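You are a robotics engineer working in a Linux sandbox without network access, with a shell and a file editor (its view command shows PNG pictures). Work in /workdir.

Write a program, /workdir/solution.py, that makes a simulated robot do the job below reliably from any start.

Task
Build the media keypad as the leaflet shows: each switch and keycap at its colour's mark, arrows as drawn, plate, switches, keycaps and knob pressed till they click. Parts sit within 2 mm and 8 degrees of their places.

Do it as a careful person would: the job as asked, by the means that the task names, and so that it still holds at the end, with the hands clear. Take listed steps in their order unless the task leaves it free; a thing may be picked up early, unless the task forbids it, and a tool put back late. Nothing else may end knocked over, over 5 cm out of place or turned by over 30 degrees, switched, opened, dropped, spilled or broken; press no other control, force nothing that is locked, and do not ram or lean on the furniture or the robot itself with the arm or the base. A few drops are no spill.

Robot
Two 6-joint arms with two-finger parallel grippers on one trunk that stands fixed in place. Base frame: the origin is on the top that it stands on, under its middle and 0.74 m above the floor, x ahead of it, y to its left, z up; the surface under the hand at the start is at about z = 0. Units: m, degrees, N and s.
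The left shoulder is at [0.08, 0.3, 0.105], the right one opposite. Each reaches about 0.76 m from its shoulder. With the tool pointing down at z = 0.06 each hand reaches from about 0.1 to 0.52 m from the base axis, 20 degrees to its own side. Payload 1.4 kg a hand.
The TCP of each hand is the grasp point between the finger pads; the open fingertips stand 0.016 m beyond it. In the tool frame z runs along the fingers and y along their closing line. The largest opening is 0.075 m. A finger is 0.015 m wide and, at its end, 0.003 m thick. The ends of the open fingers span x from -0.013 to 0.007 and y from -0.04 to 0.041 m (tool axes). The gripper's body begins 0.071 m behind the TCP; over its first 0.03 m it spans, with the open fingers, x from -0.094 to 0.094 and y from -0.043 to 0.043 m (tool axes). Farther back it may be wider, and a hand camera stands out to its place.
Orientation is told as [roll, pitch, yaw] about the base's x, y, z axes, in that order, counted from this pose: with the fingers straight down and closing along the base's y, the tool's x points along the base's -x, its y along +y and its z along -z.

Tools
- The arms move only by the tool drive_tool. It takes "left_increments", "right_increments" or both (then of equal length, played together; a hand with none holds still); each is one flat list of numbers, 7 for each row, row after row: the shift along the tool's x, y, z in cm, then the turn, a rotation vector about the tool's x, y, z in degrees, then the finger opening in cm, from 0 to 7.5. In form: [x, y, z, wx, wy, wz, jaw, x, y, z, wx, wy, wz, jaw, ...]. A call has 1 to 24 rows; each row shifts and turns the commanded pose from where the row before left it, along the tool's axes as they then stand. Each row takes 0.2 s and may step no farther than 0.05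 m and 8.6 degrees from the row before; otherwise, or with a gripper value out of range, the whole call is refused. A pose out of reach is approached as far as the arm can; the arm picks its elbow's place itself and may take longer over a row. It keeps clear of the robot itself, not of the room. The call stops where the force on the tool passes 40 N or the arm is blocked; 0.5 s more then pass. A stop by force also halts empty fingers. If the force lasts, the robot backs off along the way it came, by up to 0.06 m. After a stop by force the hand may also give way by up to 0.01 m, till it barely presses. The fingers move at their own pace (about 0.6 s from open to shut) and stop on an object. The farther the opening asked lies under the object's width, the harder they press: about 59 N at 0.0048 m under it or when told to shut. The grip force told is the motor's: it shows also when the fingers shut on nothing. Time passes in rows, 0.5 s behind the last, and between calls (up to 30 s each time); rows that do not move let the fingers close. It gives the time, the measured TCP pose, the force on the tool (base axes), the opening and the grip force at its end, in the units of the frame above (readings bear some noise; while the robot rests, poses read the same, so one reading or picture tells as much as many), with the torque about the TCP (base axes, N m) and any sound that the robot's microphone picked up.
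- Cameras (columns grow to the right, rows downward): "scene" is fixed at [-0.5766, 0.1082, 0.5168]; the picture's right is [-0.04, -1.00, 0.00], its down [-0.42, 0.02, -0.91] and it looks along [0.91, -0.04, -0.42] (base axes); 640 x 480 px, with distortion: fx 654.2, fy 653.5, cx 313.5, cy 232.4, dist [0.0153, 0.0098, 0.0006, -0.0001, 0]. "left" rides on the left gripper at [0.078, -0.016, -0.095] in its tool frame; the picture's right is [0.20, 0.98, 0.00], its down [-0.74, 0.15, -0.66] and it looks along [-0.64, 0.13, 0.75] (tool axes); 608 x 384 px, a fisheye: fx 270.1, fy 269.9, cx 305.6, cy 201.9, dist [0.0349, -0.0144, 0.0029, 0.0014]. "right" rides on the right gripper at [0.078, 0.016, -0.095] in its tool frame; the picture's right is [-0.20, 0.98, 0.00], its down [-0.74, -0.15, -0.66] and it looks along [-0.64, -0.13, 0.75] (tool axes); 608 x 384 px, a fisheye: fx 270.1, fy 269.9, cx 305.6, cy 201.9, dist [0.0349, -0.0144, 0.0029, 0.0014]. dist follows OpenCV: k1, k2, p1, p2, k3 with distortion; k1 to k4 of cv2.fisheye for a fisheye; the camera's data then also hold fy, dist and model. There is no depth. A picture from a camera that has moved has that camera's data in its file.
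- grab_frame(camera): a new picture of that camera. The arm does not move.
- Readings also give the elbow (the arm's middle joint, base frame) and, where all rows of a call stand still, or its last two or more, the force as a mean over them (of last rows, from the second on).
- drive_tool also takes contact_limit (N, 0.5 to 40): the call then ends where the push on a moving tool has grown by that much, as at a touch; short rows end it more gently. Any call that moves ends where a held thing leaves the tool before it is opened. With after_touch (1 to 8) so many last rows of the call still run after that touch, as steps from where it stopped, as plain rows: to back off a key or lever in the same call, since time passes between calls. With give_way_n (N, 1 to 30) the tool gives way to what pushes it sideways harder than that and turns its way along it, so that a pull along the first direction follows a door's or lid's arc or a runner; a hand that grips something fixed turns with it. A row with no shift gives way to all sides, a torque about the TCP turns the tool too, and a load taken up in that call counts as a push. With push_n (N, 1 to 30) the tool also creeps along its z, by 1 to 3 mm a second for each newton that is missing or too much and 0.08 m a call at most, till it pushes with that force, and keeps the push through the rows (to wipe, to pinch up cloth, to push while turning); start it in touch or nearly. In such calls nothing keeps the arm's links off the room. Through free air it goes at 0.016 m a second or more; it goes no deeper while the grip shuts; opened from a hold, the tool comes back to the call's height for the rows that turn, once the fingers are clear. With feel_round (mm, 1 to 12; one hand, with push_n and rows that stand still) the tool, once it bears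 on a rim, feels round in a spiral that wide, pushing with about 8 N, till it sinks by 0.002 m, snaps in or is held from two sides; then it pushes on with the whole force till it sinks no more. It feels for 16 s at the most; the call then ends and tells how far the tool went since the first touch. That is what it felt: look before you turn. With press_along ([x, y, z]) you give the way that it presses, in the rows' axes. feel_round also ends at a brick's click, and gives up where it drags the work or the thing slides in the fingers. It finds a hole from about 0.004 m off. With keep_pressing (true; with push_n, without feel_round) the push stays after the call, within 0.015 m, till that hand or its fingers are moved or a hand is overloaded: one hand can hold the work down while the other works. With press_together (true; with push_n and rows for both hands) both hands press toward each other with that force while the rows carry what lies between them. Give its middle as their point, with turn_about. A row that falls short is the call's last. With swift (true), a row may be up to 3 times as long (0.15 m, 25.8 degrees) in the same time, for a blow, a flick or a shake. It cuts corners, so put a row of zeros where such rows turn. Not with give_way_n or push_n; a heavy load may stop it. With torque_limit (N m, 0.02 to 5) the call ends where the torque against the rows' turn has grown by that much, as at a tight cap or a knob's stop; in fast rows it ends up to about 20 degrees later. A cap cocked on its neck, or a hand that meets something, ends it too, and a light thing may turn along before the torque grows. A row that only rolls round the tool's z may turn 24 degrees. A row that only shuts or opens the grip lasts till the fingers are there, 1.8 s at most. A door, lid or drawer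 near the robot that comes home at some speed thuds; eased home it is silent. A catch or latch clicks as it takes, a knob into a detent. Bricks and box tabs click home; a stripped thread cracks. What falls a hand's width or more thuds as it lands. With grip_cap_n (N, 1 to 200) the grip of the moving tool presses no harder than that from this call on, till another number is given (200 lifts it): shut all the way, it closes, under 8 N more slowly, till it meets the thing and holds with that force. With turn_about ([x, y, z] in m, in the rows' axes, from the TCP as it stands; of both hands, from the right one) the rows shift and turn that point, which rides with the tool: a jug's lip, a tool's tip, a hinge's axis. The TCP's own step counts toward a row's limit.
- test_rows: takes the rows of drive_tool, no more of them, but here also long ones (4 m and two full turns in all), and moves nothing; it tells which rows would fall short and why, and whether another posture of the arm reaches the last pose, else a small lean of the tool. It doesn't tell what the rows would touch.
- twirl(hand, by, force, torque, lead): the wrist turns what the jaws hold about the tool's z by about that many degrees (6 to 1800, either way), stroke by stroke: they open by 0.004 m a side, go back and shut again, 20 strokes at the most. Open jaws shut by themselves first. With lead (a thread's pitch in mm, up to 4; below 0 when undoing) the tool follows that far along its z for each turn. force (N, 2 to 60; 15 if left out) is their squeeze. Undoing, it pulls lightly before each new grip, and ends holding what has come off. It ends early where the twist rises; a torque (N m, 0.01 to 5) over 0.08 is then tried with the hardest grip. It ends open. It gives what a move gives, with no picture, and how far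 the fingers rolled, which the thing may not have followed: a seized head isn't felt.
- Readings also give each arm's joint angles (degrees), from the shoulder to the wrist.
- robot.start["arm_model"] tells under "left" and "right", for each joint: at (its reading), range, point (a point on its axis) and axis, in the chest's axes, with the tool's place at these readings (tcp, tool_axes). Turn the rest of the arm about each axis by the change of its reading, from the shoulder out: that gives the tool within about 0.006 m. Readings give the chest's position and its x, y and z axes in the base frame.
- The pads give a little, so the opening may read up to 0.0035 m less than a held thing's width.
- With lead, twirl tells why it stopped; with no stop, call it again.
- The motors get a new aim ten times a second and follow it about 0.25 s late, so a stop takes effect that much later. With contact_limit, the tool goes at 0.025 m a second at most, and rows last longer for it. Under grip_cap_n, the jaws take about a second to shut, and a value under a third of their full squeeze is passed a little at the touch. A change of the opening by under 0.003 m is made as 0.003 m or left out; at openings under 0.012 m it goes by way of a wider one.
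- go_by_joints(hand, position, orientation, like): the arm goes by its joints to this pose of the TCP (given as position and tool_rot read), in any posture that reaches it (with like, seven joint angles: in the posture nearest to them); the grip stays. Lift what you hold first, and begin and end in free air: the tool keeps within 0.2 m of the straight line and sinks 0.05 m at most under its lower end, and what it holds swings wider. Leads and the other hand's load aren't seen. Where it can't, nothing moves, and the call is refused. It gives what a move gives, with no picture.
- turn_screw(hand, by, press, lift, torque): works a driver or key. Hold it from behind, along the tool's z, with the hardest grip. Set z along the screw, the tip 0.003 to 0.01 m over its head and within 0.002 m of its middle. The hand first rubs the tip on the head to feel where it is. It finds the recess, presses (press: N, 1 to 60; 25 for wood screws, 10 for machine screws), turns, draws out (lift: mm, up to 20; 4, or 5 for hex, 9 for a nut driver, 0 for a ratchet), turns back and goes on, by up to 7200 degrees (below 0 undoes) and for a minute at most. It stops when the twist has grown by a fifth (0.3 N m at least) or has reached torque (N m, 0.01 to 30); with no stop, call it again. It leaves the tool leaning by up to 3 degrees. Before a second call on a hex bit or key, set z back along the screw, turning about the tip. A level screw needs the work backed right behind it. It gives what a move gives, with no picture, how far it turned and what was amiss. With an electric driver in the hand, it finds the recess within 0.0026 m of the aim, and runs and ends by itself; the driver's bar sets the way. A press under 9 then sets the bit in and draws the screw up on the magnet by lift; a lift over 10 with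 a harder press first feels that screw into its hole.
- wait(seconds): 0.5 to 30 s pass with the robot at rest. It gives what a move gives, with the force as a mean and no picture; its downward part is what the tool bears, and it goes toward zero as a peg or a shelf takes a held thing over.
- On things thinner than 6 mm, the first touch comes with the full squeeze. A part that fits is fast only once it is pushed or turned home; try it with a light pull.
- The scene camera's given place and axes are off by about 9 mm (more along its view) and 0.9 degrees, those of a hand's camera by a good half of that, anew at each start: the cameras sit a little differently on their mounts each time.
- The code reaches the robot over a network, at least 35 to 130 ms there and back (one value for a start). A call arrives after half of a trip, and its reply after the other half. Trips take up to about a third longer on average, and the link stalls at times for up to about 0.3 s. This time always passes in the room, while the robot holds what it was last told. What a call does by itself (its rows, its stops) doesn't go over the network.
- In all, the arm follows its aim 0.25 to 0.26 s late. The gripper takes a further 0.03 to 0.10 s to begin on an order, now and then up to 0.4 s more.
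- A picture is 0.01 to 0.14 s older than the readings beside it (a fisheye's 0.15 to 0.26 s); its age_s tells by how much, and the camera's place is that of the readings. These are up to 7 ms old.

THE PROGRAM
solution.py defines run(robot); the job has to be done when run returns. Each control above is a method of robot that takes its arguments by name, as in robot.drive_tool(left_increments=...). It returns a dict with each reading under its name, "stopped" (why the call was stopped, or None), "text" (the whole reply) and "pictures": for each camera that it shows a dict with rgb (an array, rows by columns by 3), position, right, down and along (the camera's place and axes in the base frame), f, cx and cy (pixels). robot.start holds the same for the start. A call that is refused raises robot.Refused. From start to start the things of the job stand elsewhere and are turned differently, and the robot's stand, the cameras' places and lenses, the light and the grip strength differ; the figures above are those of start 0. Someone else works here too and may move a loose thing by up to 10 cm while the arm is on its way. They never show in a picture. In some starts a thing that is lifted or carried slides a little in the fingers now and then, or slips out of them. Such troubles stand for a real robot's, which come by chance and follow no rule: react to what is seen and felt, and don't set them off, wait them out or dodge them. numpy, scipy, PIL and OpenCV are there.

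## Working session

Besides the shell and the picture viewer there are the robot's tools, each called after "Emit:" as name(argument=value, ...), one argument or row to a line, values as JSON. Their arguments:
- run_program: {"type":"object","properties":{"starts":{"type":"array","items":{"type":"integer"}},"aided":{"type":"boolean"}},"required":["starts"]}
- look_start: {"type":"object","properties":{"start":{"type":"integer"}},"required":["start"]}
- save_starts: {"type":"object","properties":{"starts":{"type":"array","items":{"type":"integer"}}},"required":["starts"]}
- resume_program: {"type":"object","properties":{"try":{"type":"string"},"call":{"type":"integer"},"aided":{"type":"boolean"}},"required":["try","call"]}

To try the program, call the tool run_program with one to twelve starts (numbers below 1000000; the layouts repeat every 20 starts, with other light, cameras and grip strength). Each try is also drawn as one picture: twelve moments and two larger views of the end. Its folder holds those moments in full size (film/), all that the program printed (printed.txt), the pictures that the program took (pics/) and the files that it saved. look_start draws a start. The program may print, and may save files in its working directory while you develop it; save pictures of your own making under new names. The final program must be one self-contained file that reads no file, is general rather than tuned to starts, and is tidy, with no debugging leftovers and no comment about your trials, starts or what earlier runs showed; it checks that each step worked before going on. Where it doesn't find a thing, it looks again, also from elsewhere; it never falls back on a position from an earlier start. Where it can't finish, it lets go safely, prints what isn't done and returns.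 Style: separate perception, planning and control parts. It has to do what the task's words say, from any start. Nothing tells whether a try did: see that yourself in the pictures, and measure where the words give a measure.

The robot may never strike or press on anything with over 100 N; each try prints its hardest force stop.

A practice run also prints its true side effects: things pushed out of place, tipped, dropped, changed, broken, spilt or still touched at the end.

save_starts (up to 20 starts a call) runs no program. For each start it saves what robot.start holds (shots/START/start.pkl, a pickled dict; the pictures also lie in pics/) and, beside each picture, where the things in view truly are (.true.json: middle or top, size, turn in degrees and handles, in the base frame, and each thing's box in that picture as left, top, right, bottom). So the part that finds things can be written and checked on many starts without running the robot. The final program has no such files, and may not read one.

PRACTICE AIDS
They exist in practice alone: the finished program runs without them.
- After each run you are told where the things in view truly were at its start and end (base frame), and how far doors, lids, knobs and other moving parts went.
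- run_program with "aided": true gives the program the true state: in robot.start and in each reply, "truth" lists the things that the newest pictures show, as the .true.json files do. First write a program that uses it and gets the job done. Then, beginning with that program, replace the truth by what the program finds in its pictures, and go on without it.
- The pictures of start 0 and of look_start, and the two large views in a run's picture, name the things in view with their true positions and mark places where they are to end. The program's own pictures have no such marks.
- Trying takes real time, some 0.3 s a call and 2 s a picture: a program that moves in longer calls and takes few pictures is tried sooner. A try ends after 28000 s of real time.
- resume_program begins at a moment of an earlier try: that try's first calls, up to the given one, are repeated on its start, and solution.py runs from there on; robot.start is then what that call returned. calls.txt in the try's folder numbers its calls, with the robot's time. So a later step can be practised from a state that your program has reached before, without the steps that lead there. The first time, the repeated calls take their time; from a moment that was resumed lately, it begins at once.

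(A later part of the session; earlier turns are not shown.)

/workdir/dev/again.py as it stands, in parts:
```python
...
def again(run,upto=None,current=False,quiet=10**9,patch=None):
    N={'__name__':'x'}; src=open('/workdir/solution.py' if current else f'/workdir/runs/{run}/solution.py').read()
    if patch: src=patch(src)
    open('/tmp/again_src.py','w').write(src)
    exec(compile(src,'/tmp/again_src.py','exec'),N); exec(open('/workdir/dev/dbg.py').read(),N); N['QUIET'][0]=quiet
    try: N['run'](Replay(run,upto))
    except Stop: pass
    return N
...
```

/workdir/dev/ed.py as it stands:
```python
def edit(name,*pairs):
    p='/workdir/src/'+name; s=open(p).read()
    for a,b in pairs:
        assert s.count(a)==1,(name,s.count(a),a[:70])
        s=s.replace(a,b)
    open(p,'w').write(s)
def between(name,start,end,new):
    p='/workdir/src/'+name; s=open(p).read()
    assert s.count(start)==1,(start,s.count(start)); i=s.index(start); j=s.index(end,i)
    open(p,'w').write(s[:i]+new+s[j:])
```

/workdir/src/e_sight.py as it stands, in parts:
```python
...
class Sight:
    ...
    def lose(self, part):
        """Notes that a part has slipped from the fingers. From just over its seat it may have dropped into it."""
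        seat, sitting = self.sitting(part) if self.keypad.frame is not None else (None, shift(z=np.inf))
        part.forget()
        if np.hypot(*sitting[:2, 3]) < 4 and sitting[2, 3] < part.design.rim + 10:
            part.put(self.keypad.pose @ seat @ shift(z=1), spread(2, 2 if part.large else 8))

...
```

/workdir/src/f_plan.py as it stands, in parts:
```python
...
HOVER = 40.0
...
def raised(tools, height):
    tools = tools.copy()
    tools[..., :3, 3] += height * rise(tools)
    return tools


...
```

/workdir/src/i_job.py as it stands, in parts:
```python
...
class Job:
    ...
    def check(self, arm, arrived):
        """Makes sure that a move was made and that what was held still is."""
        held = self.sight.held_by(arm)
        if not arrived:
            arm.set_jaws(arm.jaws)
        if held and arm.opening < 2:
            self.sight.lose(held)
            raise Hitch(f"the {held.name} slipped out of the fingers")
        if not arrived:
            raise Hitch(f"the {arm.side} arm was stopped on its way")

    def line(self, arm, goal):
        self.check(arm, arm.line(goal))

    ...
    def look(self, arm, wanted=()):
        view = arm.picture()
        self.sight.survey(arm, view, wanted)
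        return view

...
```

```bash
cd /workdir/dev; python - <<'E'
from ed import *
edit('i_job.py',
('''            self.sight.lose(held)
''','''            self.sight.lose(held)
            arm.line(raised(arm.pose, HOVER))
            self.look(arm, [held])
'''))
E
python build.py; export OMP_NUM_THREADS=1; cat feed.py | head -30; python - <<'E'
from again import *
N=again('018_start43',12,current=True,quiet=0)
E
```

```text
"""feeds the survey pictures of recorded runs to the current finder: python feed.py RUN [RUN...]"""
import sys,time
from again import *
def feed(run,upto=36,quiet=True):
    N={'__name__':'x'}; exec(compile(open('/workdir/solution.py').read(),'/workdir/solution.py','exec'),N); exec(open('/workdir/dev/dbg.py').read(),N)
    R=Replay(run); N['TRUTH'].update({t['name']:t for t in R.start.get('truth') or []})
    note=N['note']
    if quiet: N['note']=lambda *a: note(*a) if a[0] in('FOUND','LEAFLET') else None
    job=N['JOB'][0]=N['Job'](R)
    for arm in job.arms: job.sight.overlook(arm,arm.view)
    for k in range(1,min(upto+1,len(R.L))):
        name,kw,d=R.L[k]
        if 'refused' in d: continue
        if name=='grab_frame':
            d=R.get(k); N['TRUTH'].update({t['name']:t for t in d.get('truth') or []})
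            arm=job.arms[kw['camera']=='right']; v=N['View'](d['pictures'][arm.side]); job.sight.overlook(arm,v)
        else: job.arms[kw.get('hand')=='right' or 'right_increments' in kw].read(d)
    t=time.time(); job.sight.leaflet.locate(); print('t',time.time()-t)
    return N
if __name__=='__main__':
    ims=[]
    for run in sys.argv[1:]:
        print('==',run); N=feed(run,33); l=N['JOB'][0].sight.leaflet; g=l.steps/l.views[...,None]
        im=np.uint8(np.clip(128+127*np.dstack([g[...,0],g[...,1],g[...,0]]),0,255))
        if l.frame is not None:
            p=(N['apply'](l.frame,[(0,-210,0),(0,210,0),(190,210,0),(190,-210,0)])[:,:2]-N['Ground'].CORNER)/4
            cv2.polylines(im,[np.int32(p[:,::-1])],True,(0,255,255),1)
        ims.append(im[::-1,::-1].copy())
    N['tile'](ims,'/workdir/v/a.png',4)
[0 0]    guess None plate 4.00 s0.95 y-125 t3;
[0 0] FOUND switch plate [513.8 241.7  17. ] yaw -125 tilt 3 | true [507. 231.  16.] yaw -129 tilt 0
[4 4] LEAFLET (array([516.,  -6.]), -42, 'centre', array([587., -70.])) 10.77 | true None
[4 4] route right [  0. -20. 115.  82.  90.   0.] worst 1.02 ends [1.02 0.8 ] bend [0. 0. 0. 0. 0. 0.]
[5 6] route left [  0.   0.  95.  84.  90. -75.] worst 1.85 ends [1.85 1.8 ] bend [0. 0. 0. 0. 0. 0.]
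[8 10]    fit switch plate len 415 sup 0.92 like 0.00 m 10.3 
[8 10]    guess None case 3.00 s0.91 y-26 t1;
[8 10] FOUND keypad case [298.5 228.5  -0. ] yaw -25 tilt 0 | true [298. 229.  12.] yaw -25 tilt 0
[8 10] route left [20. 20. 75. 76. 90.  0.] worst 1.61 ends [1.61 0.  ] bend [0. 0. 0. 0. 0. 0.]
[11 14]    fit keypad case len 155 sup 0.94 like 0.00 m 3.9 
[11 14]    fit switch plate len 671 sup 0.79 like 0.00 m 25.9 
[11 14]    fit switch plate len 675 sup 0.79 like 0.00 m 5.3 r0.13
[11 14]    fit switch plate len 677 sup 0.80 like 0.00 m 1.0 r0.22
[11 14]    guess green [518. 138.] a4583 d317 board 0.16 s0.99 y39 t1; board 0.43 s0.93 y-141 t1; board 0.65 s0.77 y39 t7; board 0.88 s0.54 y8 t30;
[11 14] FOUND circuit board [535.9 142.8  -0.4] yaw 39 tilt 1 | true [537. 144.  10.] yaw 40 tilt 0
[11 14] route left [ 40.   0.  95.  84.  90. 100.] worst 1.8 ends [0.  1.8] bend [0. 0. 0. 0. 0. 0.]
cpu 3 calls 13
```

Emit:
run_program(
  starts=[43,46,48,53,42,54,55,56,57,58,59,44],
  aided=true,
)

```text
start 43: the program ran to its end; ended at 745 s after 650 calls; force stops 0; side effects: none; picture: runs/019_start43/film.png
truly, at the start (base frame, m): keypad case middle [0.298, 0.229, 0.012], turned -25.0 degrees; circuit board middle [0.537, 0.144, 0.01], turned 40.0 degrees; switch plate middle [0.507, 0.231, 0.016], turned -129.0 degrees; red key switch middle [0.173, -0.039, 0.014], turned -135.0 degrees; yellow key switch middle [0.38, 0.054, 0.009], turned 91.0 degrees; green key switch middle [0.205, -0.105, 0.009], turned 176.0 degrees; blue key switch middle [0.256, -0.023, 0.009], turned 44.0 degrees; purple key switch middle [0.197, -0.015, 0.014], turned -135.0 degrees; red keycap middle [0.176, 0.186, 0.006], turned -136.0 degrees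; yellow keycap middle [0.108, -0.045, 0.006], turned -146.0 degrees; green keycap middle [0.287, 0.008, 0.006], turned 21.0 degrees; blue keycap middle [0.032, -0.097, 0.006], turned 142.0 degrees; purple keycap middle [0.215, 0.136, 0.006], turned -179.0 degrees; volume knob middle [0.429, 0.039, 0.008], turned 17.0 degrees; board rest middle [0.452, 0.339, 0.007], turned -135.0 degrees; computer mouse middle [0.307, -0.386, 0.019], turned -120.0 degrees
truly, at the end (base frame, m): keypad case middle [0.298, 0.229, 0.012], turned -25.0 degrees; circuit board middle [0.298, 0.229, 0.025], turned -25.0 degrees; switch plate middle [0.298, 0.229, 0.019], turned -25.0 degrees; red key switch middle [0.24, 0.256, 0.023], turned -25.0 degrees; purple key switch middle [0.324, 0.217, 0.023], turned -25.0 degrees; red keycap middle [0.24, 0.256, 0.034], turned -115.0 degrees; yellow keycap middle [0.261, 0.246, 0.034], turned -24.0 degrees; green keycap middle [0.282, 0.237, 0.034], turned -25.0 degrees; blue keycap middle [0.303, 0.227, 0.034], turned -25.0 degrees; purple keycap middle [0.324, 0.217, 0.034], turned 155.0 degrees; volume knob middle [0.35, 0.204, 0.031], turned 140.0 degrees; computer mouse middle [0.307, -0.386, 0.019], turned -120.0 degrees; board rest middle [0.452, 0.339, 0.007], turned -135.0 degrees; switch holder middle [0.197, -0.014, 0.004], turned -135.0 degrees; plate rest middle [0.507, 0.231, 0.007], turned -129.0 degrees; leaflet middle [0.583, -0.057, 0.133], turned -132.0 degrees
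Trying again: the circuit board slipped out of the fingers.
Trying again: the yellow keycap slipped out of the fingers.
Trying again: the green keycap does not lie as it did.
Trying again: the volume knob does not lie as it did.
The keypad is built.
cpu 57 calls 651

start 46: the program ran to its end; ended at 691 s after 612 calls; force stops 0; side effects: none; picture: runs/019_start46/film.png
truly, at the start (base frame, m): keypad case middle [0.389, 0.093, 0.012], turned 117.0 degrees; circuit board middle [0.221, 0.238, 0.01], turned 118.0 degrees; switch plate middle [0.514, 0.241, 0.016], turned -99.0 degrees; red key switch middle [0.209, 0.064, 0.009], turned 0.0 degrees; yellow key switch middle [0.295, 0.076, 0.009], turned -154.0 degrees; green key switch middle [0.151, -0.137, 0.009], turned -128.0 degrees; blue key switch middle [0.219, -0.006, 0.014], turned -134.0 degrees; purple key switch middle [0.195, -0.03, 0.014], turned -134.0 degrees; red keycap middle [0.107, 0.1, 0.006], turned -49.0 degrees; yellow keycap middle [0.264, -0.068, 0.006], turned 133.0 degrees; green keycap middle [0.103, 0.166, 0.006], turned 173.0 degrees; blue keycap middle [0.082, -0.093, 0.006], turned -165.0 degrees; purple keycap middle [0.173, 0.134, 0.006], turned 129.0 degrees; volume knob middle [0.339, -0.038, 0.008], turned -18.0 degrees; board rest middle [0.416, 0.303, 0.007], turned -135.0 degrees; plate rest middle [0.514, 0.241, 0.007], turned -99.0 degrees
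truly, at the end (base frame, m): keypad case middle [0.389, 0.093, 0.012], turned 117.0 degrees; circuit board middle [0.389, 0.093, 0.025], turned 117.0 degrees; switch plate middle [0.389, 0.093, 0.019], turned 117.0 degrees; red key switch middle [0.418, 0.036, 0.023], turned -153.0 degrees; yellow key switch middle [0.408, 0.056, 0.023], turned -63.0 degrees; green key switch middle [0.397, 0.077, 0.023], turned -153.0 degrees; blue key switch middle [0.387, 0.097, 0.023], turned 117.0 degrees; purple key switch middle [0.376, 0.118, 0.023], turned -152.0 degrees; red keycap middle [0.418, 0.036, 0.034], turned -153.0 degrees; yellow keycap middle [0.408, 0.056, 0.034], turned 117.0 degrees; green keycap middle [0.397, 0.077, 0.034], turned 117.0 degrees; blue keycap middle [0.387, 0.097, 0.034], turned 117.0 degrees; purple keycap middle [0.376, 0.118, 0.034], turned 118.0 degrees; volume knob middle [0.362, 0.145, 0.031], turned -137.0 degrees; computer mouse middle [0.272, -0.421, 0.019], turned -120.0 degrees; board rest middle [0.416, 0.303, 0.007], turned -135.0 degrees
Trying again: the switch plate slipped out of the fingers.
Trying again: the green key switch has turned in the fingers.
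The keypad is built.
cpu 53 calls 613

start 48: the program ran to its end; ended at 812 s after 644 calls; force stops 0; side effects: none; picture: runs/019_start48/film.png
truly, at the start (base frame, m): keypad case middle [0.338, -0.114, 0.012], turned 15.0 degrees; circuit board middle [0.171, 0.061, 0.016], turned 6.0 degrees; switch plate middle [0.366, 0.095, 0.016], turned -83.0 degrees; red key switch middle [0.379, -0.416, 0.014], turned -101.0 degrees; yellow key switch middle [0.302, -0.303, 0.009], turned -97.0 degrees; green key switch middle [0.44, -0.447, 0.009], turned 127.0 degrees; blue key switch middle [0.391, -0.349, 0.014], turned -101.0 degrees; purple key switch middle [0.385, -0.383, 0.014], turned -101.0 degrees; red keycap middle [0.151, -0.228, 0.006], turned 71.0 degrees; yellow keycap middle [0.239, -0.286, 0.006], turned 25.0 degrees; green keycap middle [0.238, -0.193, 0.006], turned 132.0 degrees; blue keycap middle [0.363, -0.537, 0.006], turned 83.0 degrees; purple keycap middle [0.246, -0.416, 0.006], turned -28.0 degrees; volume knob middle [0.398, -0.199, 0.008], turned 101.0 degrees; switch holder middle [0.385, -0.383, 0.004], turned -101.0 degrees; headphones middle [0.63, 0.284, 0.037], turned -102.0 degrees
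truly, at the end (base frame, m): keypad case middle [0.338, -0.114, 0.012], turned 15.0 degrees; circuit board middle [0.337, -0.114, 0.025], turned 15.0 degrees; switch plate middle [0.338, -0.114, 0.019], turned 15.0 degrees; red key switch middle [0.276, -0.131, 0.023], turned -165.0 degrees; yellow key switch middle [0.298, -0.125, 0.023], turned -165.0 degrees; green key switch middle [0.32, -0.119, 0.023], turned 105.0 degrees; blue key switch middle [0.342, -0.113, 0.023], turned 15.0 degrees; purple key switch middle [0.365, -0.107, 0.023], turned -76.0 degrees; red keycap middle [0.276, -0.131, 0.034], turned 105.0 degrees; yellow keycap middle [0.298, -0.125, 0.034], turned 14.0 degrees; green keycap middle [0.32, -0.119, 0.034], turned 14.0 degrees; blue keycap middle [0.342, -0.113, 0.034], turned 14.0 degrees; purple keycap middle [0.365, -0.107, 0.034], turned -75.0 degrees; volume knob middle [0.393, -0.099, 0.031], turned 112.0 degrees; board rest middle [0.258, 0.142, 0.007], turned -77.0 degrees; switch holder middle [0.383, -0.382, 0.004], turned -101.0 degrees
Trying again: the circuit board does not lie as it did.
Trying again: the place is out of reach.
Trying again: the right arm was stopped on its way.
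Trying again: the right arm was stopped on its way.
Trying again: the right arm was stopped on its way.
Trying again: the right arm was stopped on its way.
Trying again: the right arm was stopped on its way.
Trying again: the right arm was stopped on its way.
Trying again: the right arm was stopped on its way.
Trying again: the right arm was stopped on its way.
Trying again: the right arm was stopped on its way.
Trying again: the right arm was stopped on its way.
Trying again: the right arm was stopped on its way.
Trying again: the red keycap does not lie as it did.
Trying again: the red keycap has turned in the fingers.
The keypad is built.
cpu 73 calls 645

start 53: the program ran to its end; ended at 1524 s after 1219 calls; force stops 0; side effects: none; picture: runs/019_start53/film.png
truly, at the start (base frame, m): keypad case middle [0.361, 0.101, 0.012], turned 105.0 degrees; circuit board middle [0.307, 0.351, 0.02], turned -18.0 degrees; switch plate middle [0.53, 0.216, 0.016], turned -111.0 degrees; red key switch middle [0.219, -0.082, 0.009], turned 66.0 degrees; yellow key switch middle [0.227, 0.096, 0.009], turned -82.0 degrees; green key switch middle [0.125, -0.063, 0.008], turned -7.0 degrees; blue key switch middle [0.27, -0.104, 0.009], turned 48.0 degrees; purple key switch middle [0.205, -0.002, 0.014], turned -136.0 degrees; red keycap middle [0.213, 0.165, 0.006], turned -36.0 degrees; yellow keycap middle [0.1, -0.077, 0.006], turned -132.0 degrees; green keycap middle [0.158, 0.099, 0.006], turned 179.0 degrees; blue keycap middle [0.097, 0.003, 0.006], turned -88.0 degrees; purple keycap middle [0.084, 0.145, 0.006], turned -122.0 degrees; volume knob middle [0.328, -0.045, 0.008], turned 166.0 degrees; board rest middle [0.37,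 0.358, 0.007], turned -127.0 degrees; plate rest middle [0.53, 0.216, 0.007], turned -111.0 degrees
truly, at the end (base frame, m): keypad case middle [0.361, 0.101, 0.012], turned 105.0 degrees; circuit board middle [0.36, 0.102, 0.025], turned 105.0 degrees; switch plate middle [0.361, 0.101, 0.019], turned 105.0 degrees; red key switch middle [0.377, 0.039, 0.023], turned 106.0 degrees; yellow key switch middle [0.371, 0.062, 0.023], turned 15.0 degrees; green key switch middle [0.365, 0.084, 0.023], turned 16.0 degrees; blue key switch middle [0.359, 0.106, 0.023], turned 15.0 degrees; purple key switch middle [0.353, 0.128, 0.023], turned -164.0 degrees; red keycap middle [0.377, 0.039, 0.034], turned 16.0 degrees; yellow keycap middle [0.371, 0.062, 0.034], turned 105.0 degrees; green keycap middle [0.365, 0.084, 0.034], turned 105.0 degrees; blue keycap middle [0.359, 0.106, 0.034], turned 106.0 degrees; purple keycap middle [0.353, 0.128, 0.034], turned -165.0 degrees; volume knob middle [0.346, 0.148, 0.039], turned 27.0 degrees; computer mouse middle [0.307, -0.386, 0.019], turned -120.0 degrees; board rest middle [0.37, 0.358, 0.007], turned -127.0 degrees
Trying again: the hand does not get down to the purple keycap.
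Not finished, since the volume knob is not to be found. Not mounted: volume knob.
cpu 130 calls 1220

start 42: the program ran to its end; ended at 1096 s after 913 calls; force stops 0; side effects: none; picture: runs/019_start42/film.png
truly, at the start (base frame, m): keypad case middle [0.318, 0.135, 0.012], turned -65.0 degrees; circuit board middle [0.336, 0.31, 0.012], turned 143.0 degrees; switch plate middle [0.504, 0.28, 0.016], turned -135.0 degrees; red key switch middle [0.22, -0.182, 0.009], turned -47.0 degrees; green key switch middle [0.104, -0.149, 0.009], turned -38.0 degrees; blue key switch middle [0.137, 0.055, 0.009], turned 112.0 degrees; purple key switch middle [0.306, 0.026, 0.009], turned 98.0 degrees; red keycap middle [0.156, 0.193, 0.006], turned 26.0 degrees; yellow keycap middle [0.168, 0.022, 0.006], turned -165.0 degrees; green keycap middle [0.127, 0.258, 0.006], turned 11.0 degrees; blue keycap middle [0.015, -0.137, 0.006], turned -109.0 degrees; purple keycap middle [0.067, -0.031, 0.006], turned -131.0 degrees; volume knob middle [0.268, -0.078, 0.008], turned -50.0 degrees; board rest middle [0.428, 0.339, 0.007], turned -105.0 degrees; plate rest middle [0.504, 0.28, 0.007], turned -135.0 degrees; computer mouse middle [0.272, -0.421, 0.019], turned -120.0 degrees
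truly, at the end (base frame, m): keypad case middle [0.318, 0.135, 0.012], turned -65.0 degrees; circuit board middle [0.318, 0.135, 0.025], turned -65.0 degrees; switch plate middle [0.318, 0.135, 0.019], turned -65.0 degrees; red key switch middle [0.291, 0.193, 0.023], turned 25.0 degrees; yellow key switch middle [0.301, 0.172, 0.023], turned 25.0 degrees; green key switch middle [0.311, 0.151, 0.023], turned -65.0 degrees; blue key switch middle [0.32, 0.13, 0.023], turned 25.0 degrees; purple key switch middle [0.33, 0.109, 0.023], turned 25.0 degrees; red keycap middle [0.291, 0.193, 0.034], turned -64.0 degrees; yellow keycap middle [0.301, 0.172, 0.034], turned -65.0 degrees; green keycap middle [0.311, 0.151, 0.034], turned -66.0 degrees; blue keycap middle [0.32, 0.13, 0.034], turned -65.0 degrees; purple keycap middle [0.33, 0.109, 0.034], turned -156.0 degrees; volume knob middle [0.342, 0.082, 0.031], turned -148.0 degrees; computer mouse middle [0.272, -0.421, 0.019], turned -120.0 degrees; board rest middle [0.428, 0.339, 0.007], turned -105.0 degrees
Trying again: the red key switch does not lie as it did.
Trying again: the hand does not get down to the red key switch.
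Trying again: the hand does not get down to the red key switch.
Trying again: the hand does not get down to the red key switch.
Trying again: the hand does not get down to the red key switch.
Trying again: the hand does not get down to the red key switch.
Trying again: the hand does not get down to the red key switch.
The keypad is built.
cpu 84 calls 914

start 54: the program ran to its end; ended at 752 s after 645 calls; force stops 0; side effects: none; picture: runs/019_start54/film.png
truly, at the start (base frame, m): keypad case middle [0.254, 0.052, 0.012], turned -174.0 degrees; circuit board middle [0.251, 0.199, 0.02], turned 88.0 degrees; switch plate middle [0.308, 0.268, 0.016], turned -79.0 degrees; red key switch middle [0.356, -0.239, 0.014], turned -98.0 degrees; yellow key switch middle [0.371, -0.138, 0.014], turned -98.0 degrees; green key switch middle [0.179, -0.302, 0.009], turned 79.0 degrees; blue key switch middle [0.182, -0.032, 0.009], turned 18.0 degrees; purple key switch middle [0.361, -0.205, 0.014], turned -98.0 degrees; red keycap middle [0.249, -0.129, 0.006], turned -17.0 degrees; yellow keycap middle [0.163, -0.184, 0.006], turned -105.0 degrees; green keycap middle [0.305, -0.157, 0.006], turned 15.0 degrees; blue keycap middle [0.365, -0.357, 0.006], turned 163.0 degrees; purple keycap middle [0.244, -0.196, 0.006], turned -128.0 degrees; volume knob middle [0.247, -0.028, 0.008], turned 63.0 degrees; plate rest middle [0.308, 0.268, 0.007], turned -79.0 degrees; switch holder middle [0.361, -0.205, 0.004], turned -98.0 degrees
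truly, at the end (base frame, m): keypad case middle [0.254, 0.052, 0.012], turned -174.0 degrees; circuit board middle [0.253, 0.052, 0.025], turned -174.0 degrees; switch plate middle [0.254, 0.052, 0.019], turned -173.0 degrees; red key switch middle [0.317, 0.059, 0.023], turned -173.0 degrees; yellow key switch middle [0.295, 0.057, 0.023], turned -173.0 degrees; green key switch middle [0.272, 0.054, 0.023], turned 7.0 degrees; blue key switch middle [0.249, 0.051, 0.023], turned 6.0 degrees; purple key switch middle [0.226, 0.049, 0.023], turned 6.0 degrees; red keycap middle [0.317, 0.059, 0.034], turned 6.0 degrees; yellow keycap middle [0.295, 0.057, 0.034], turned -173.0 degrees; green keycap middle [0.272, 0.054, 0.034], turned -172.0 degrees; blue keycap middle [0.249, 0.051, 0.034], turned -174.0 degrees; purple keycap middle [0.226, 0.049, 0.034], turned 96.0 degrees; volume knob middle [0.196, 0.046, 0.031], turned -112.0 degrees; board rest middle [0.219, 0.251, 0.007], turned -80.0 degrees; plate rest middle [0.308, 0.268, 0.007], turned -79.0 degrees
Trying again: the yellow keycap does not lie as it did.
The keypad is built.
cpu 62 calls 646

start 55: the program ran to its end; ended at 630 s after 572 calls; force stops 0; side effects: none; picture: runs/019_start55/film.png
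truly, at the start (base frame, m): keypad case middle [0.29, -0.115, 0.012], turned -42.0 degrees; circuit board middle [0.204, -0.146, 0.01], turned -39.0 degrees; switch plate middle [0.226, 0.107, 0.016], turned -29.0 degrees; red key switch middle [0.484, -0.114, 0.009], turned -129.0 degrees; yellow key switch middle [0.355, -0.047, 0.009], turned -153.0 degrees; green key switch middle [0.523, -0.31, 0.014], turned -45.0 degrees; blue key switch middle [0.457, -0.031, 0.009], turned -75.0 degrees; purple key switch middle [0.474, -0.262, 0.014], turned -45.0 degrees; red keycap middle [0.336, -0.319, 0.006], turned 50.0 degrees; yellow keycap middle [0.363, -0.392, 0.006], turned 106.0 degrees; green keycap middle [0.39, -0.245, 0.006], turned 151.0 degrees; blue keycap middle [0.409, -0.443, 0.006], turned -15.0 degrees; purple keycap middle [0.377, -0.338, 0.006], turned 113.0 degrees; volume knob middle [0.371, 0.01, 0.008], turned -160.0 degrees; switch holder middle [0.474, -0.262, 0.004], turned -45.0 degrees; headphones middle [0.245, 0.434, 0.037], turned -57.0 degrees
truly, at the end (base frame, m): keypad case middle [0.289, -0.115, 0.012], turned -42.0 degrees; circuit board middle [0.289, -0.116, 0.025], turned -42.0 degrees; switch plate middle [0.289, -0.115, 0.019], turned -42.0 degrees; red key switch middle [0.242, -0.073, 0.023], turned -132.0 degrees; yellow key switch middle [0.259, -0.088, 0.023], turned 47.0 degrees; green key switch middle [0.276, -0.103, 0.023], turned 138.0 degrees; blue key switch middle [0.293, -0.119, 0.023], turned -42.0 degrees; purple key switch middle [0.31, -0.134, 0.023], turned -42.0 degrees; red keycap middle [0.242, -0.073, 0.034], turned -42.0 degrees; yellow keycap middle [0.259, -0.088, 0.034], turned -42.0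 degrees; green keycap middle [0.276, -0.103, 0.034], turned -44.0 degrees; blue keycap middle [0.293, -0.119, 0.034], turned -42.0 degrees; purple keycap middle [0.31, -0.134, 0.034], turned 48.0 degrees; volume knob middle [0.333, -0.154, 0.031], turned -135.0 degrees; headphones middle [0.245, 0.434, 0.037], turned -57.0 degrees; plate rest middle [0.226, 0.107, 0.007], turned -29.0 degrees
The keypad is built.
cpu 47 calls 573

start 56: the program ran to its end; ended at 1002 s after 857 calls; force stops 0; side effects: pad key blue is still touched; picture: runs/019_start56/film.png
truly, at the start (base frame, m): keypad case middle [0.256, 0.178, 0.012], turned 106.0 degrees; circuit board middle [0.381, 0.41, 0.018], turned 128.0 degrees; switch plate middle [0.526, 0.168, 0.016], turned -136.0 degrees; red key switch middle [0.226, -0.147, 0.009], turned 54.0 degrees; yellow key switch middle [0.289, -0.061, 0.009], turned -129.0 degrees; green key switch middle [0.044, -0.133, 0.009], turned 36.0 degrees; blue key switch middle [0.186, -0.026, 0.014], turned -135.0 degrees; purple key switch middle [0.26, -0.104, 0.009], turned 175.0 degrees; red keycap middle [0.142, 0.077, 0.006], turned 166.0 degrees; yellow keycap middle [0.07, -0.083, 0.006], turned -111.0 degrees; green keycap middle [0.18, 0.049, 0.006], turned 156.0 degrees; blue keycap middle [-0.05, -0.068, 0.006], turned -9.0 degrees; purple keycap middle [0.123, 0.126, 0.006], turned 65.0 degrees; volume knob middle [0.354, 0.039, 0.008], turned -118.0 degrees; board rest middle [0.33, 0.351, 0.007], turned -154.0 degrees; computer mouse middle [0.272, -0.421, 0.019], turned -120.0 degrees
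truly, at the end (base frame, m): keypad case middle [0.256, 0.178, 0.012], turned 106.0 degrees; circuit board middle [0.256, 0.178, 0.025], turned 106.0 degrees; switch plate middle [0.256, 0.178, 0.019], turned 106.0 degrees; blue key switch middle [0.255, 0.183, 0.023], turned 106.0 degrees; purple key switch middle [0.249, 0.205, 0.023], turned 16.0 degrees; red keycap middle [0.274, 0.116, 0.034], turned -163.0 degrees; yellow keycap middle [0.268, 0.138, 0.034], turned 108.0 degrees; green keycap middle [0.261, 0.161, 0.034], turned 107.0 degrees; blue keycap middle [-0.098, -0.018, 0.047], turned -15.0 degrees; purple keycap middle [0.123, 0.126, 0.006], turned 65.0 degrees; volume knob middle [0.354, 0.039, 0.008], turned -118.0 degrees; board rest middle [0.33, 0.351, 0.007], turned -154.0 degrees; switch holder middle [0.161, -0.049, 0.004], turned -134.0 degrees; plate rest middle [0.526, 0.168, 0.007], turned -136.0 degrees
Trying again: the green key switch has turned in the fingers.
Trying again: the green key switch does not lie as it did.
Trying again: the purple key switch does not stand in its seat.
Trying again: the purple key switch has turned in the fingers.
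Trying again: something lies where the part was to be set down.
Trying again: the blue keycap does not lie as it did.
Trying again: the right arm was stopped on its way.
Trying again: the right arm was stopped on its way.
Trying again: the right arm was stopped on its way.
Trying again: the right arm was stopped on its way.
Trying again: the right arm was stopped on its way.
Trying again: the right arm was stopped on its way.
Trying again: the right arm was stopped on its way.
Trying again: the right arm was stopped on its way.
Trying again: the right arm was stopped on its way.
Trying again: the right arm was stopped on its way.
Trying again: the right arm was stopped on its way.
Trying again: the right arm was stopped on its way.
Trying again: the right arm was stopped on its way.
Trying again: the right arm was stopped on its way.
Trying again: the right arm was stopped on its way.
Trying again: the right arm was stopped on its way.
Trying again: the right arm was stopped on its way.
Trying again: the right arm was stopped on its way.
Trying again: the right arm was stopped on its way.
Trying again: the right arm was stopped on its way.
Trying again: the right arm was stopped on its way.
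Trying again: the right arm was stopped on its way.
Trying again: the right arm was stopped on its way.
Trying again: the right arm was stopped on its way.
Trying again: the right arm was stopped on its way.
Trying again: the right arm was stopped on its way.
Trying again: the right arm was stopped on its way.
Trying again: the right arm was stopped on its way.
Not finished, since the blue keycap could not be mounted. Not mounted: blue keycap, purple keycap, volume knob.
cpu 87 calls 858

start 57: the program ran to its end; ended at 832 s after 721 calls; force stops 0; side effects: none; picture: runs/019_start57/film.png
truly, at the start (base frame, m): keypad case middle [0.427, 0.112, 0.012], turned 92.0 degrees; circuit board middle [0.115, 0.019, 0.018], turned 107.0 degrees; switch plate middle [0.362, 0.341, 0.016], turned -62.0 degrees; red key switch middle [0.411, -0.169, 0.009], turned 84.0 degrees; yellow key switch middle [0.275, 0.15, 0.009], turned -98.0 degrees; green key switch middle [0.369, -0.196, 0.009], turned -33.0 degrees; blue key switch middle [0.364, 0.05, 0.009], turned 165.0 degrees; purple key switch middle [0.366, 0.002, 0.009], turned 97.0 degrees; red keycap middle [0.107, -0.013, 0.006], turned 113.0 degrees; yellow keycap middle [0.358, -0.129, 0.006], turned 17.0 degrees; green keycap middle [0.301, 0.116, 0.006], turned 93.0 degrees; blue keycap middle [0.203, -0.203, 0.006], turned -88.0 degrees; purple keycap middle [0.193, -0.065, 0.006], turned -154.0 degrees; volume knob middle [0.422, -0.038, 0.008], turned 105.0 degrees; plate rest middle [0.362, 0.341, 0.007], turned -62.0 degrees; leaflet middle [0.579, 0.194, 0.133], turned -93.0 degrees
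truly, at the end (base frame, m): keypad case middle [0.428, 0.112, 0.012], turned 92.0 degrees; circuit board middle [0.427, 0.112, 0.025], turned 92.0 degrees; switch plate middle [0.428, 0.112, 0.019], turned 92.0 degrees; red key switch middle [0.429, 0.048, 0.023], turned 1.0 degrees; yellow key switch middle [0.429, 0.071, 0.023], turned -180.0 degrees; green key switch middle [0.428, 0.094, 0.023], turned 91.0 degrees; blue key switch middle [0.427, 0.117, 0.023], turned -88.0 degrees; purple key switch middle [0.427, 0.14, 0.023], turned 1.0 degrees; red keycap middle [0.429, 0.048, 0.034], turned -178.0 degrees; yellow keycap middle [0.429, 0.071, 0.034], turned 92.0 degrees; green keycap middle [0.428, 0.094, 0.034], turned 92.0 degrees; blue keycap middle [0.427, 0.117, 0.034], turned 92.0 degrees; purple keycap middle [0.427, 0.14, 0.034], turned -88.0 degrees; volume knob middle [0.425, 0.17, 0.031], turned 108.0 degrees; board rest middle [0.23, 0.359, 0.007], turned -90.0 degrees; plate rest middle [0.362, 0.341, 0.007], turned -62.0 degrees
Trying again: the green key switch has turned in the fingers.
Trying again: the green key switch has turned in the fingers.
Trying again: the green key switch has turned in the fingers.
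Trying again: the fingers did not close on the green key switch as they should.
Trying again: the volume knob does not lie as it did.
The keypad is built.
cpu 69 calls 722

start 58: the program ran to its end; ended at 836 s after 722 calls; force stops 0; side effects: none; picture: runs/019_start58/film.png
truly, at the start (base frame, m): keypad case middle [0.318, 0.272, 0.012], turned -166.0 degrees; circuit board middle [0.153, 0.466, 0.013], turned -20.0 degrees; switch plate middle [0.339, 0.474, 0.016], turned -91.0 degrees; red key switch middle [0.451, 0.01, 0.009], turned -80.0 degrees; yellow key switch middle [0.374, 0.154, 0.009], turned -7.0 degrees; green key switch middle [0.389, -0.006, 0.009], turned -130.0 degrees; blue key switch middle [0.335, 0.189, 0.009], turned -39.0 degrees; purple key switch middle [0.356, 0.104, 0.009], turned -109.0 degrees; red keycap middle [0.238, 0.094, 0.006], turned -78.0 degrees; yellow keycap middle [0.157, 0.023, 0.006], turned -77.0 degrees; green keycap middle [0.144, 0.18, 0.006], turned 92.0 degrees; blue keycap middle [0.306, -0.106, 0.006], turned -52.0 degrees; purple keycap middle [0.201, 0.031, 0.006], turned -94.0 degrees; volume knob middle [0.429, 0.188, 0.008], turned 170.0 degrees; leaflet middle [0.611, 0.258, 0.133], turned -90.0 degrees; plate rest middle [0.339, 0.474, 0.007], turned -91.0 degrees
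truly, at the end (base frame, m): keypad case middle [0.318, 0.272, 0.012], turned -166.0 degrees; circuit board middle [0.317, 0.272, 0.025], turned -166.0 degrees; switch plate middle [0.318, 0.272, 0.019], turned -166.0 degrees; purple key switch middle [0.291, 0.265, 0.023], turned -76.0 degrees; red keycap middle [0.38, 0.288, 0.034], turned -166.0 degrees; yellow keycap middle [0.358, 0.282, 0.034], turned -165.0 degrees; green keycap middle [0.335, 0.276, 0.034], turned -166.0 degrees; blue keycap middle [0.313, 0.271, 0.034], turned -165.0 degrees; purple keycap middle [0.291, 0.265, 0.034], turned 15.0 degrees; volume knob middle [0.261, 0.258, 0.031], turned 95.0 degrees; board rest middle [0.194, 0.44, 0.007], turned -101.0 degrees; plate rest middle [0.339, 0.474, 0.007], turned -91.0 degrees; switch holder middle [0.3, 0.029, 0.004], turned -90.0 degrees; leaflet middle [0.611, 0.258, 0.133], turned -90.0 degrees
Trying again: the green keycap does not lie as it did.
The keypad is built.
cpu 58 calls 723

start 59: the program ran to its end; ended at 711 s after 629 calls; force stops 0; side effects: none; picture: runs/019_start59/film.png
truly, at the start (base frame, m): keypad case middle [0.227, -0.217, 0.012], turned 52.0 degrees; circuit board middle [0.282, -0.018, 0.01], turned 111.0 degrees; switch plate middle [0.171, -0.021, 0.016], turned -36.0 degrees; red key switch middle [0.514, -0.25, 0.009], turned -43.0 degrees; yellow key switch middle [0.36, -0.262, 0.009], turned 98.0 degrees; green key switch middle [0.519, -0.43, 0.009], turned 38.0 degrees; blue key switch middle [0.535, -0.187, 0.009], turned -100.0 degrees; purple key switch middle [0.474, -0.333, 0.014], turned -45.0 degrees; red keycap middle [0.368, -0.427, 0.006], turned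 3.0 degrees; yellow keycap middle [0.333, -0.394, 0.006], turned -74.0 degrees; green keycap middle [0.296, -0.257, 0.006], turned 1.0 degrees; blue keycap middle [0.419, -0.492, 0.006], turned -16.0 degrees; purple keycap middle [0.401, -0.339, 0.006], turned 164.0 degrees; volume knob middle [0.412, -0.229, 0.008], turned 41.0 degrees; switch holder middle [0.474, -0.333, 0.004], turned -45.0 degrees; headphones middle [0.245, 0.363, 0.037], turned -57.0 degrees
truly, at the end (base frame, m): keypad case middle [0.227, -0.216, 0.012], turned 52.0 degrees; circuit board middle [0.228, -0.216, 0.025], turned 52.0 degrees; switch plate middle [0.227, -0.216, 0.019], turned 51.0 degrees; red key switch middle [0.187, -0.267, 0.023], turned -40.0 degrees; yellow key switch middle [0.202, -0.249, 0.023], turned 50.0 degrees; green key switch middle [0.216, -0.231, 0.023], turned 51.0 degrees; blue key switch middle [0.23, -0.213, 0.023], turned 51.0 degrees; purple key switch middle [0.245, -0.195, 0.023], turned -39.0 degrees; red keycap middle [0.187, -0.267, 0.034], turned -40.0 degrees; yellow keycap middle [0.202, -0.249, 0.034], turned 51.0 degrees; green keycap middle [0.216, -0.231, 0.034], turned 50.0 degrees; blue keycap middle [0.23, -0.213, 0.034], turned 51.0 degrees; purple keycap middle [0.245, -0.195, 0.034], turned 142.0 degrees; volume knob middle [0.264, -0.171, 0.031], turned 149.0 degrees; headphones middle [0.245, 0.363, 0.037], turned -57.0 degrees; board rest middle [0.121, -0.078, 0.007], turned -45.0 degrees
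Trying again: the circuit board does not lie as it did.
Trying again: the blue keycap does not lie as it did.
The keypad is built.
cpu 70 calls 630

start 44: the program ran to its end; ended at 828 s after 673 calls; force stops 0; side effects: none; picture: runs/019_start44/film.png
truly, at the start (base frame, m): keypad case middle [0.385, 0.205, 0.012], turned 134.0 degrees; circuit board middle [0.335, 0.335, 0.01], turned -175.0 degrees; switch plate middle [0.358, 0.474, 0.016], turned -76.0 degrees; red key switch middle [0.358, 0.08, 0.009], turned -97.0 degrees; yellow key switch middle [0.188, 0.248, 0.009], turned -153.0 degrees; green key switch middle [0.393, 0.008, 0.009], turned -172.0 degrees; blue key switch middle [0.296, 0.041, 0.014], turned -89.0 degrees; purple key switch middle [0.297, 0.007, 0.014], turned -89.0 degrees; red keycap middle [0.161, 0.194, 0.006], turned 107.0 degrees; yellow keycap middle [0.175, -0.03, 0.006], turned -123.0 degrees; blue keycap middle [0.121, 0.05, 0.006], turned -105.0 degrees; purple keycap middle [0.275, 0.15, 0.006], turned 51.0 degrees; volume knob middle [0.428, 0.07, 0.008], turned 34.0 degrees; plate rest middle [0.358, 0.474, 0.007], turned -76.0 degrees; leaflet middle [0.626, 0.204, 0.133], turned -88.0 degrees; board rest middle [0.23, 0.459, 0.007], turned -90.0 degrees
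truly, at the end (base frame, m): keypad case middle [0.385, 0.205, 0.012], turned 134.0 degrees; circuit board middle [0.385, 0.205, 0.025], turned 135.0 degrees; switch plate middle [0.385, 0.205, 0.019], turned 135.0 degrees; red key switch middle [0.43, 0.159, 0.023], turned -45.0 degrees; yellow key switch middle [0.414, 0.176, 0.023], turned 135.0 degrees; green key switch middle [0.398, 0.192, 0.023], turned -137.0 degrees; blue key switch middle [0.382, 0.208, 0.023], turned -46.0 degrees; purple key switch middle [0.365, 0.225, 0.023], turned -45.0 degrees; red keycap middle [0.43, 0.159, 0.034], turned -45.0 degrees; yellow keycap middle [0.414, 0.176, 0.034], turned 135.0 degrees; green keycap middle [0.398, 0.192, 0.034], turned 134.0 degrees; blue keycap middle [0.382, 0.208, 0.034], turned 135.0 degrees; purple keycap middle [0.365, 0.225, 0.034], turned 135.0 degrees; volume knob middle [0.344, 0.246, 0.031], turned -71.0 degrees; board rest middle [0.23, 0.459, 0.007], turned -90.0 degrees; plate rest middle [0.358, 0.474, 0.007], turned -76.0 degrees
The keypad is built.
cpu 72 calls 674
```

```bash
cd /workdir; ls; wc -l src/*; ls runs | tail -15
```

```text
dev
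pics
runs
shots
solution.py
src
src_016
src_018
start0
truth.py
v
   190 src/a_geometry.py
   240 src/b_shapes.py
   220 src/c_view.py
   273 src/d_belief.py
   544 src/e_sight.py
   259 src/f_plan.py
   148 src/h_control.py
   338 src/i_job.py
  2212 total
018_start51
018_start52
018_start53
019_start42
019_start43
019_start44
019_start46
019_start48
019_start53
019_start54
019_start55
019_start56
019_start57
019_start58
019_start59
```

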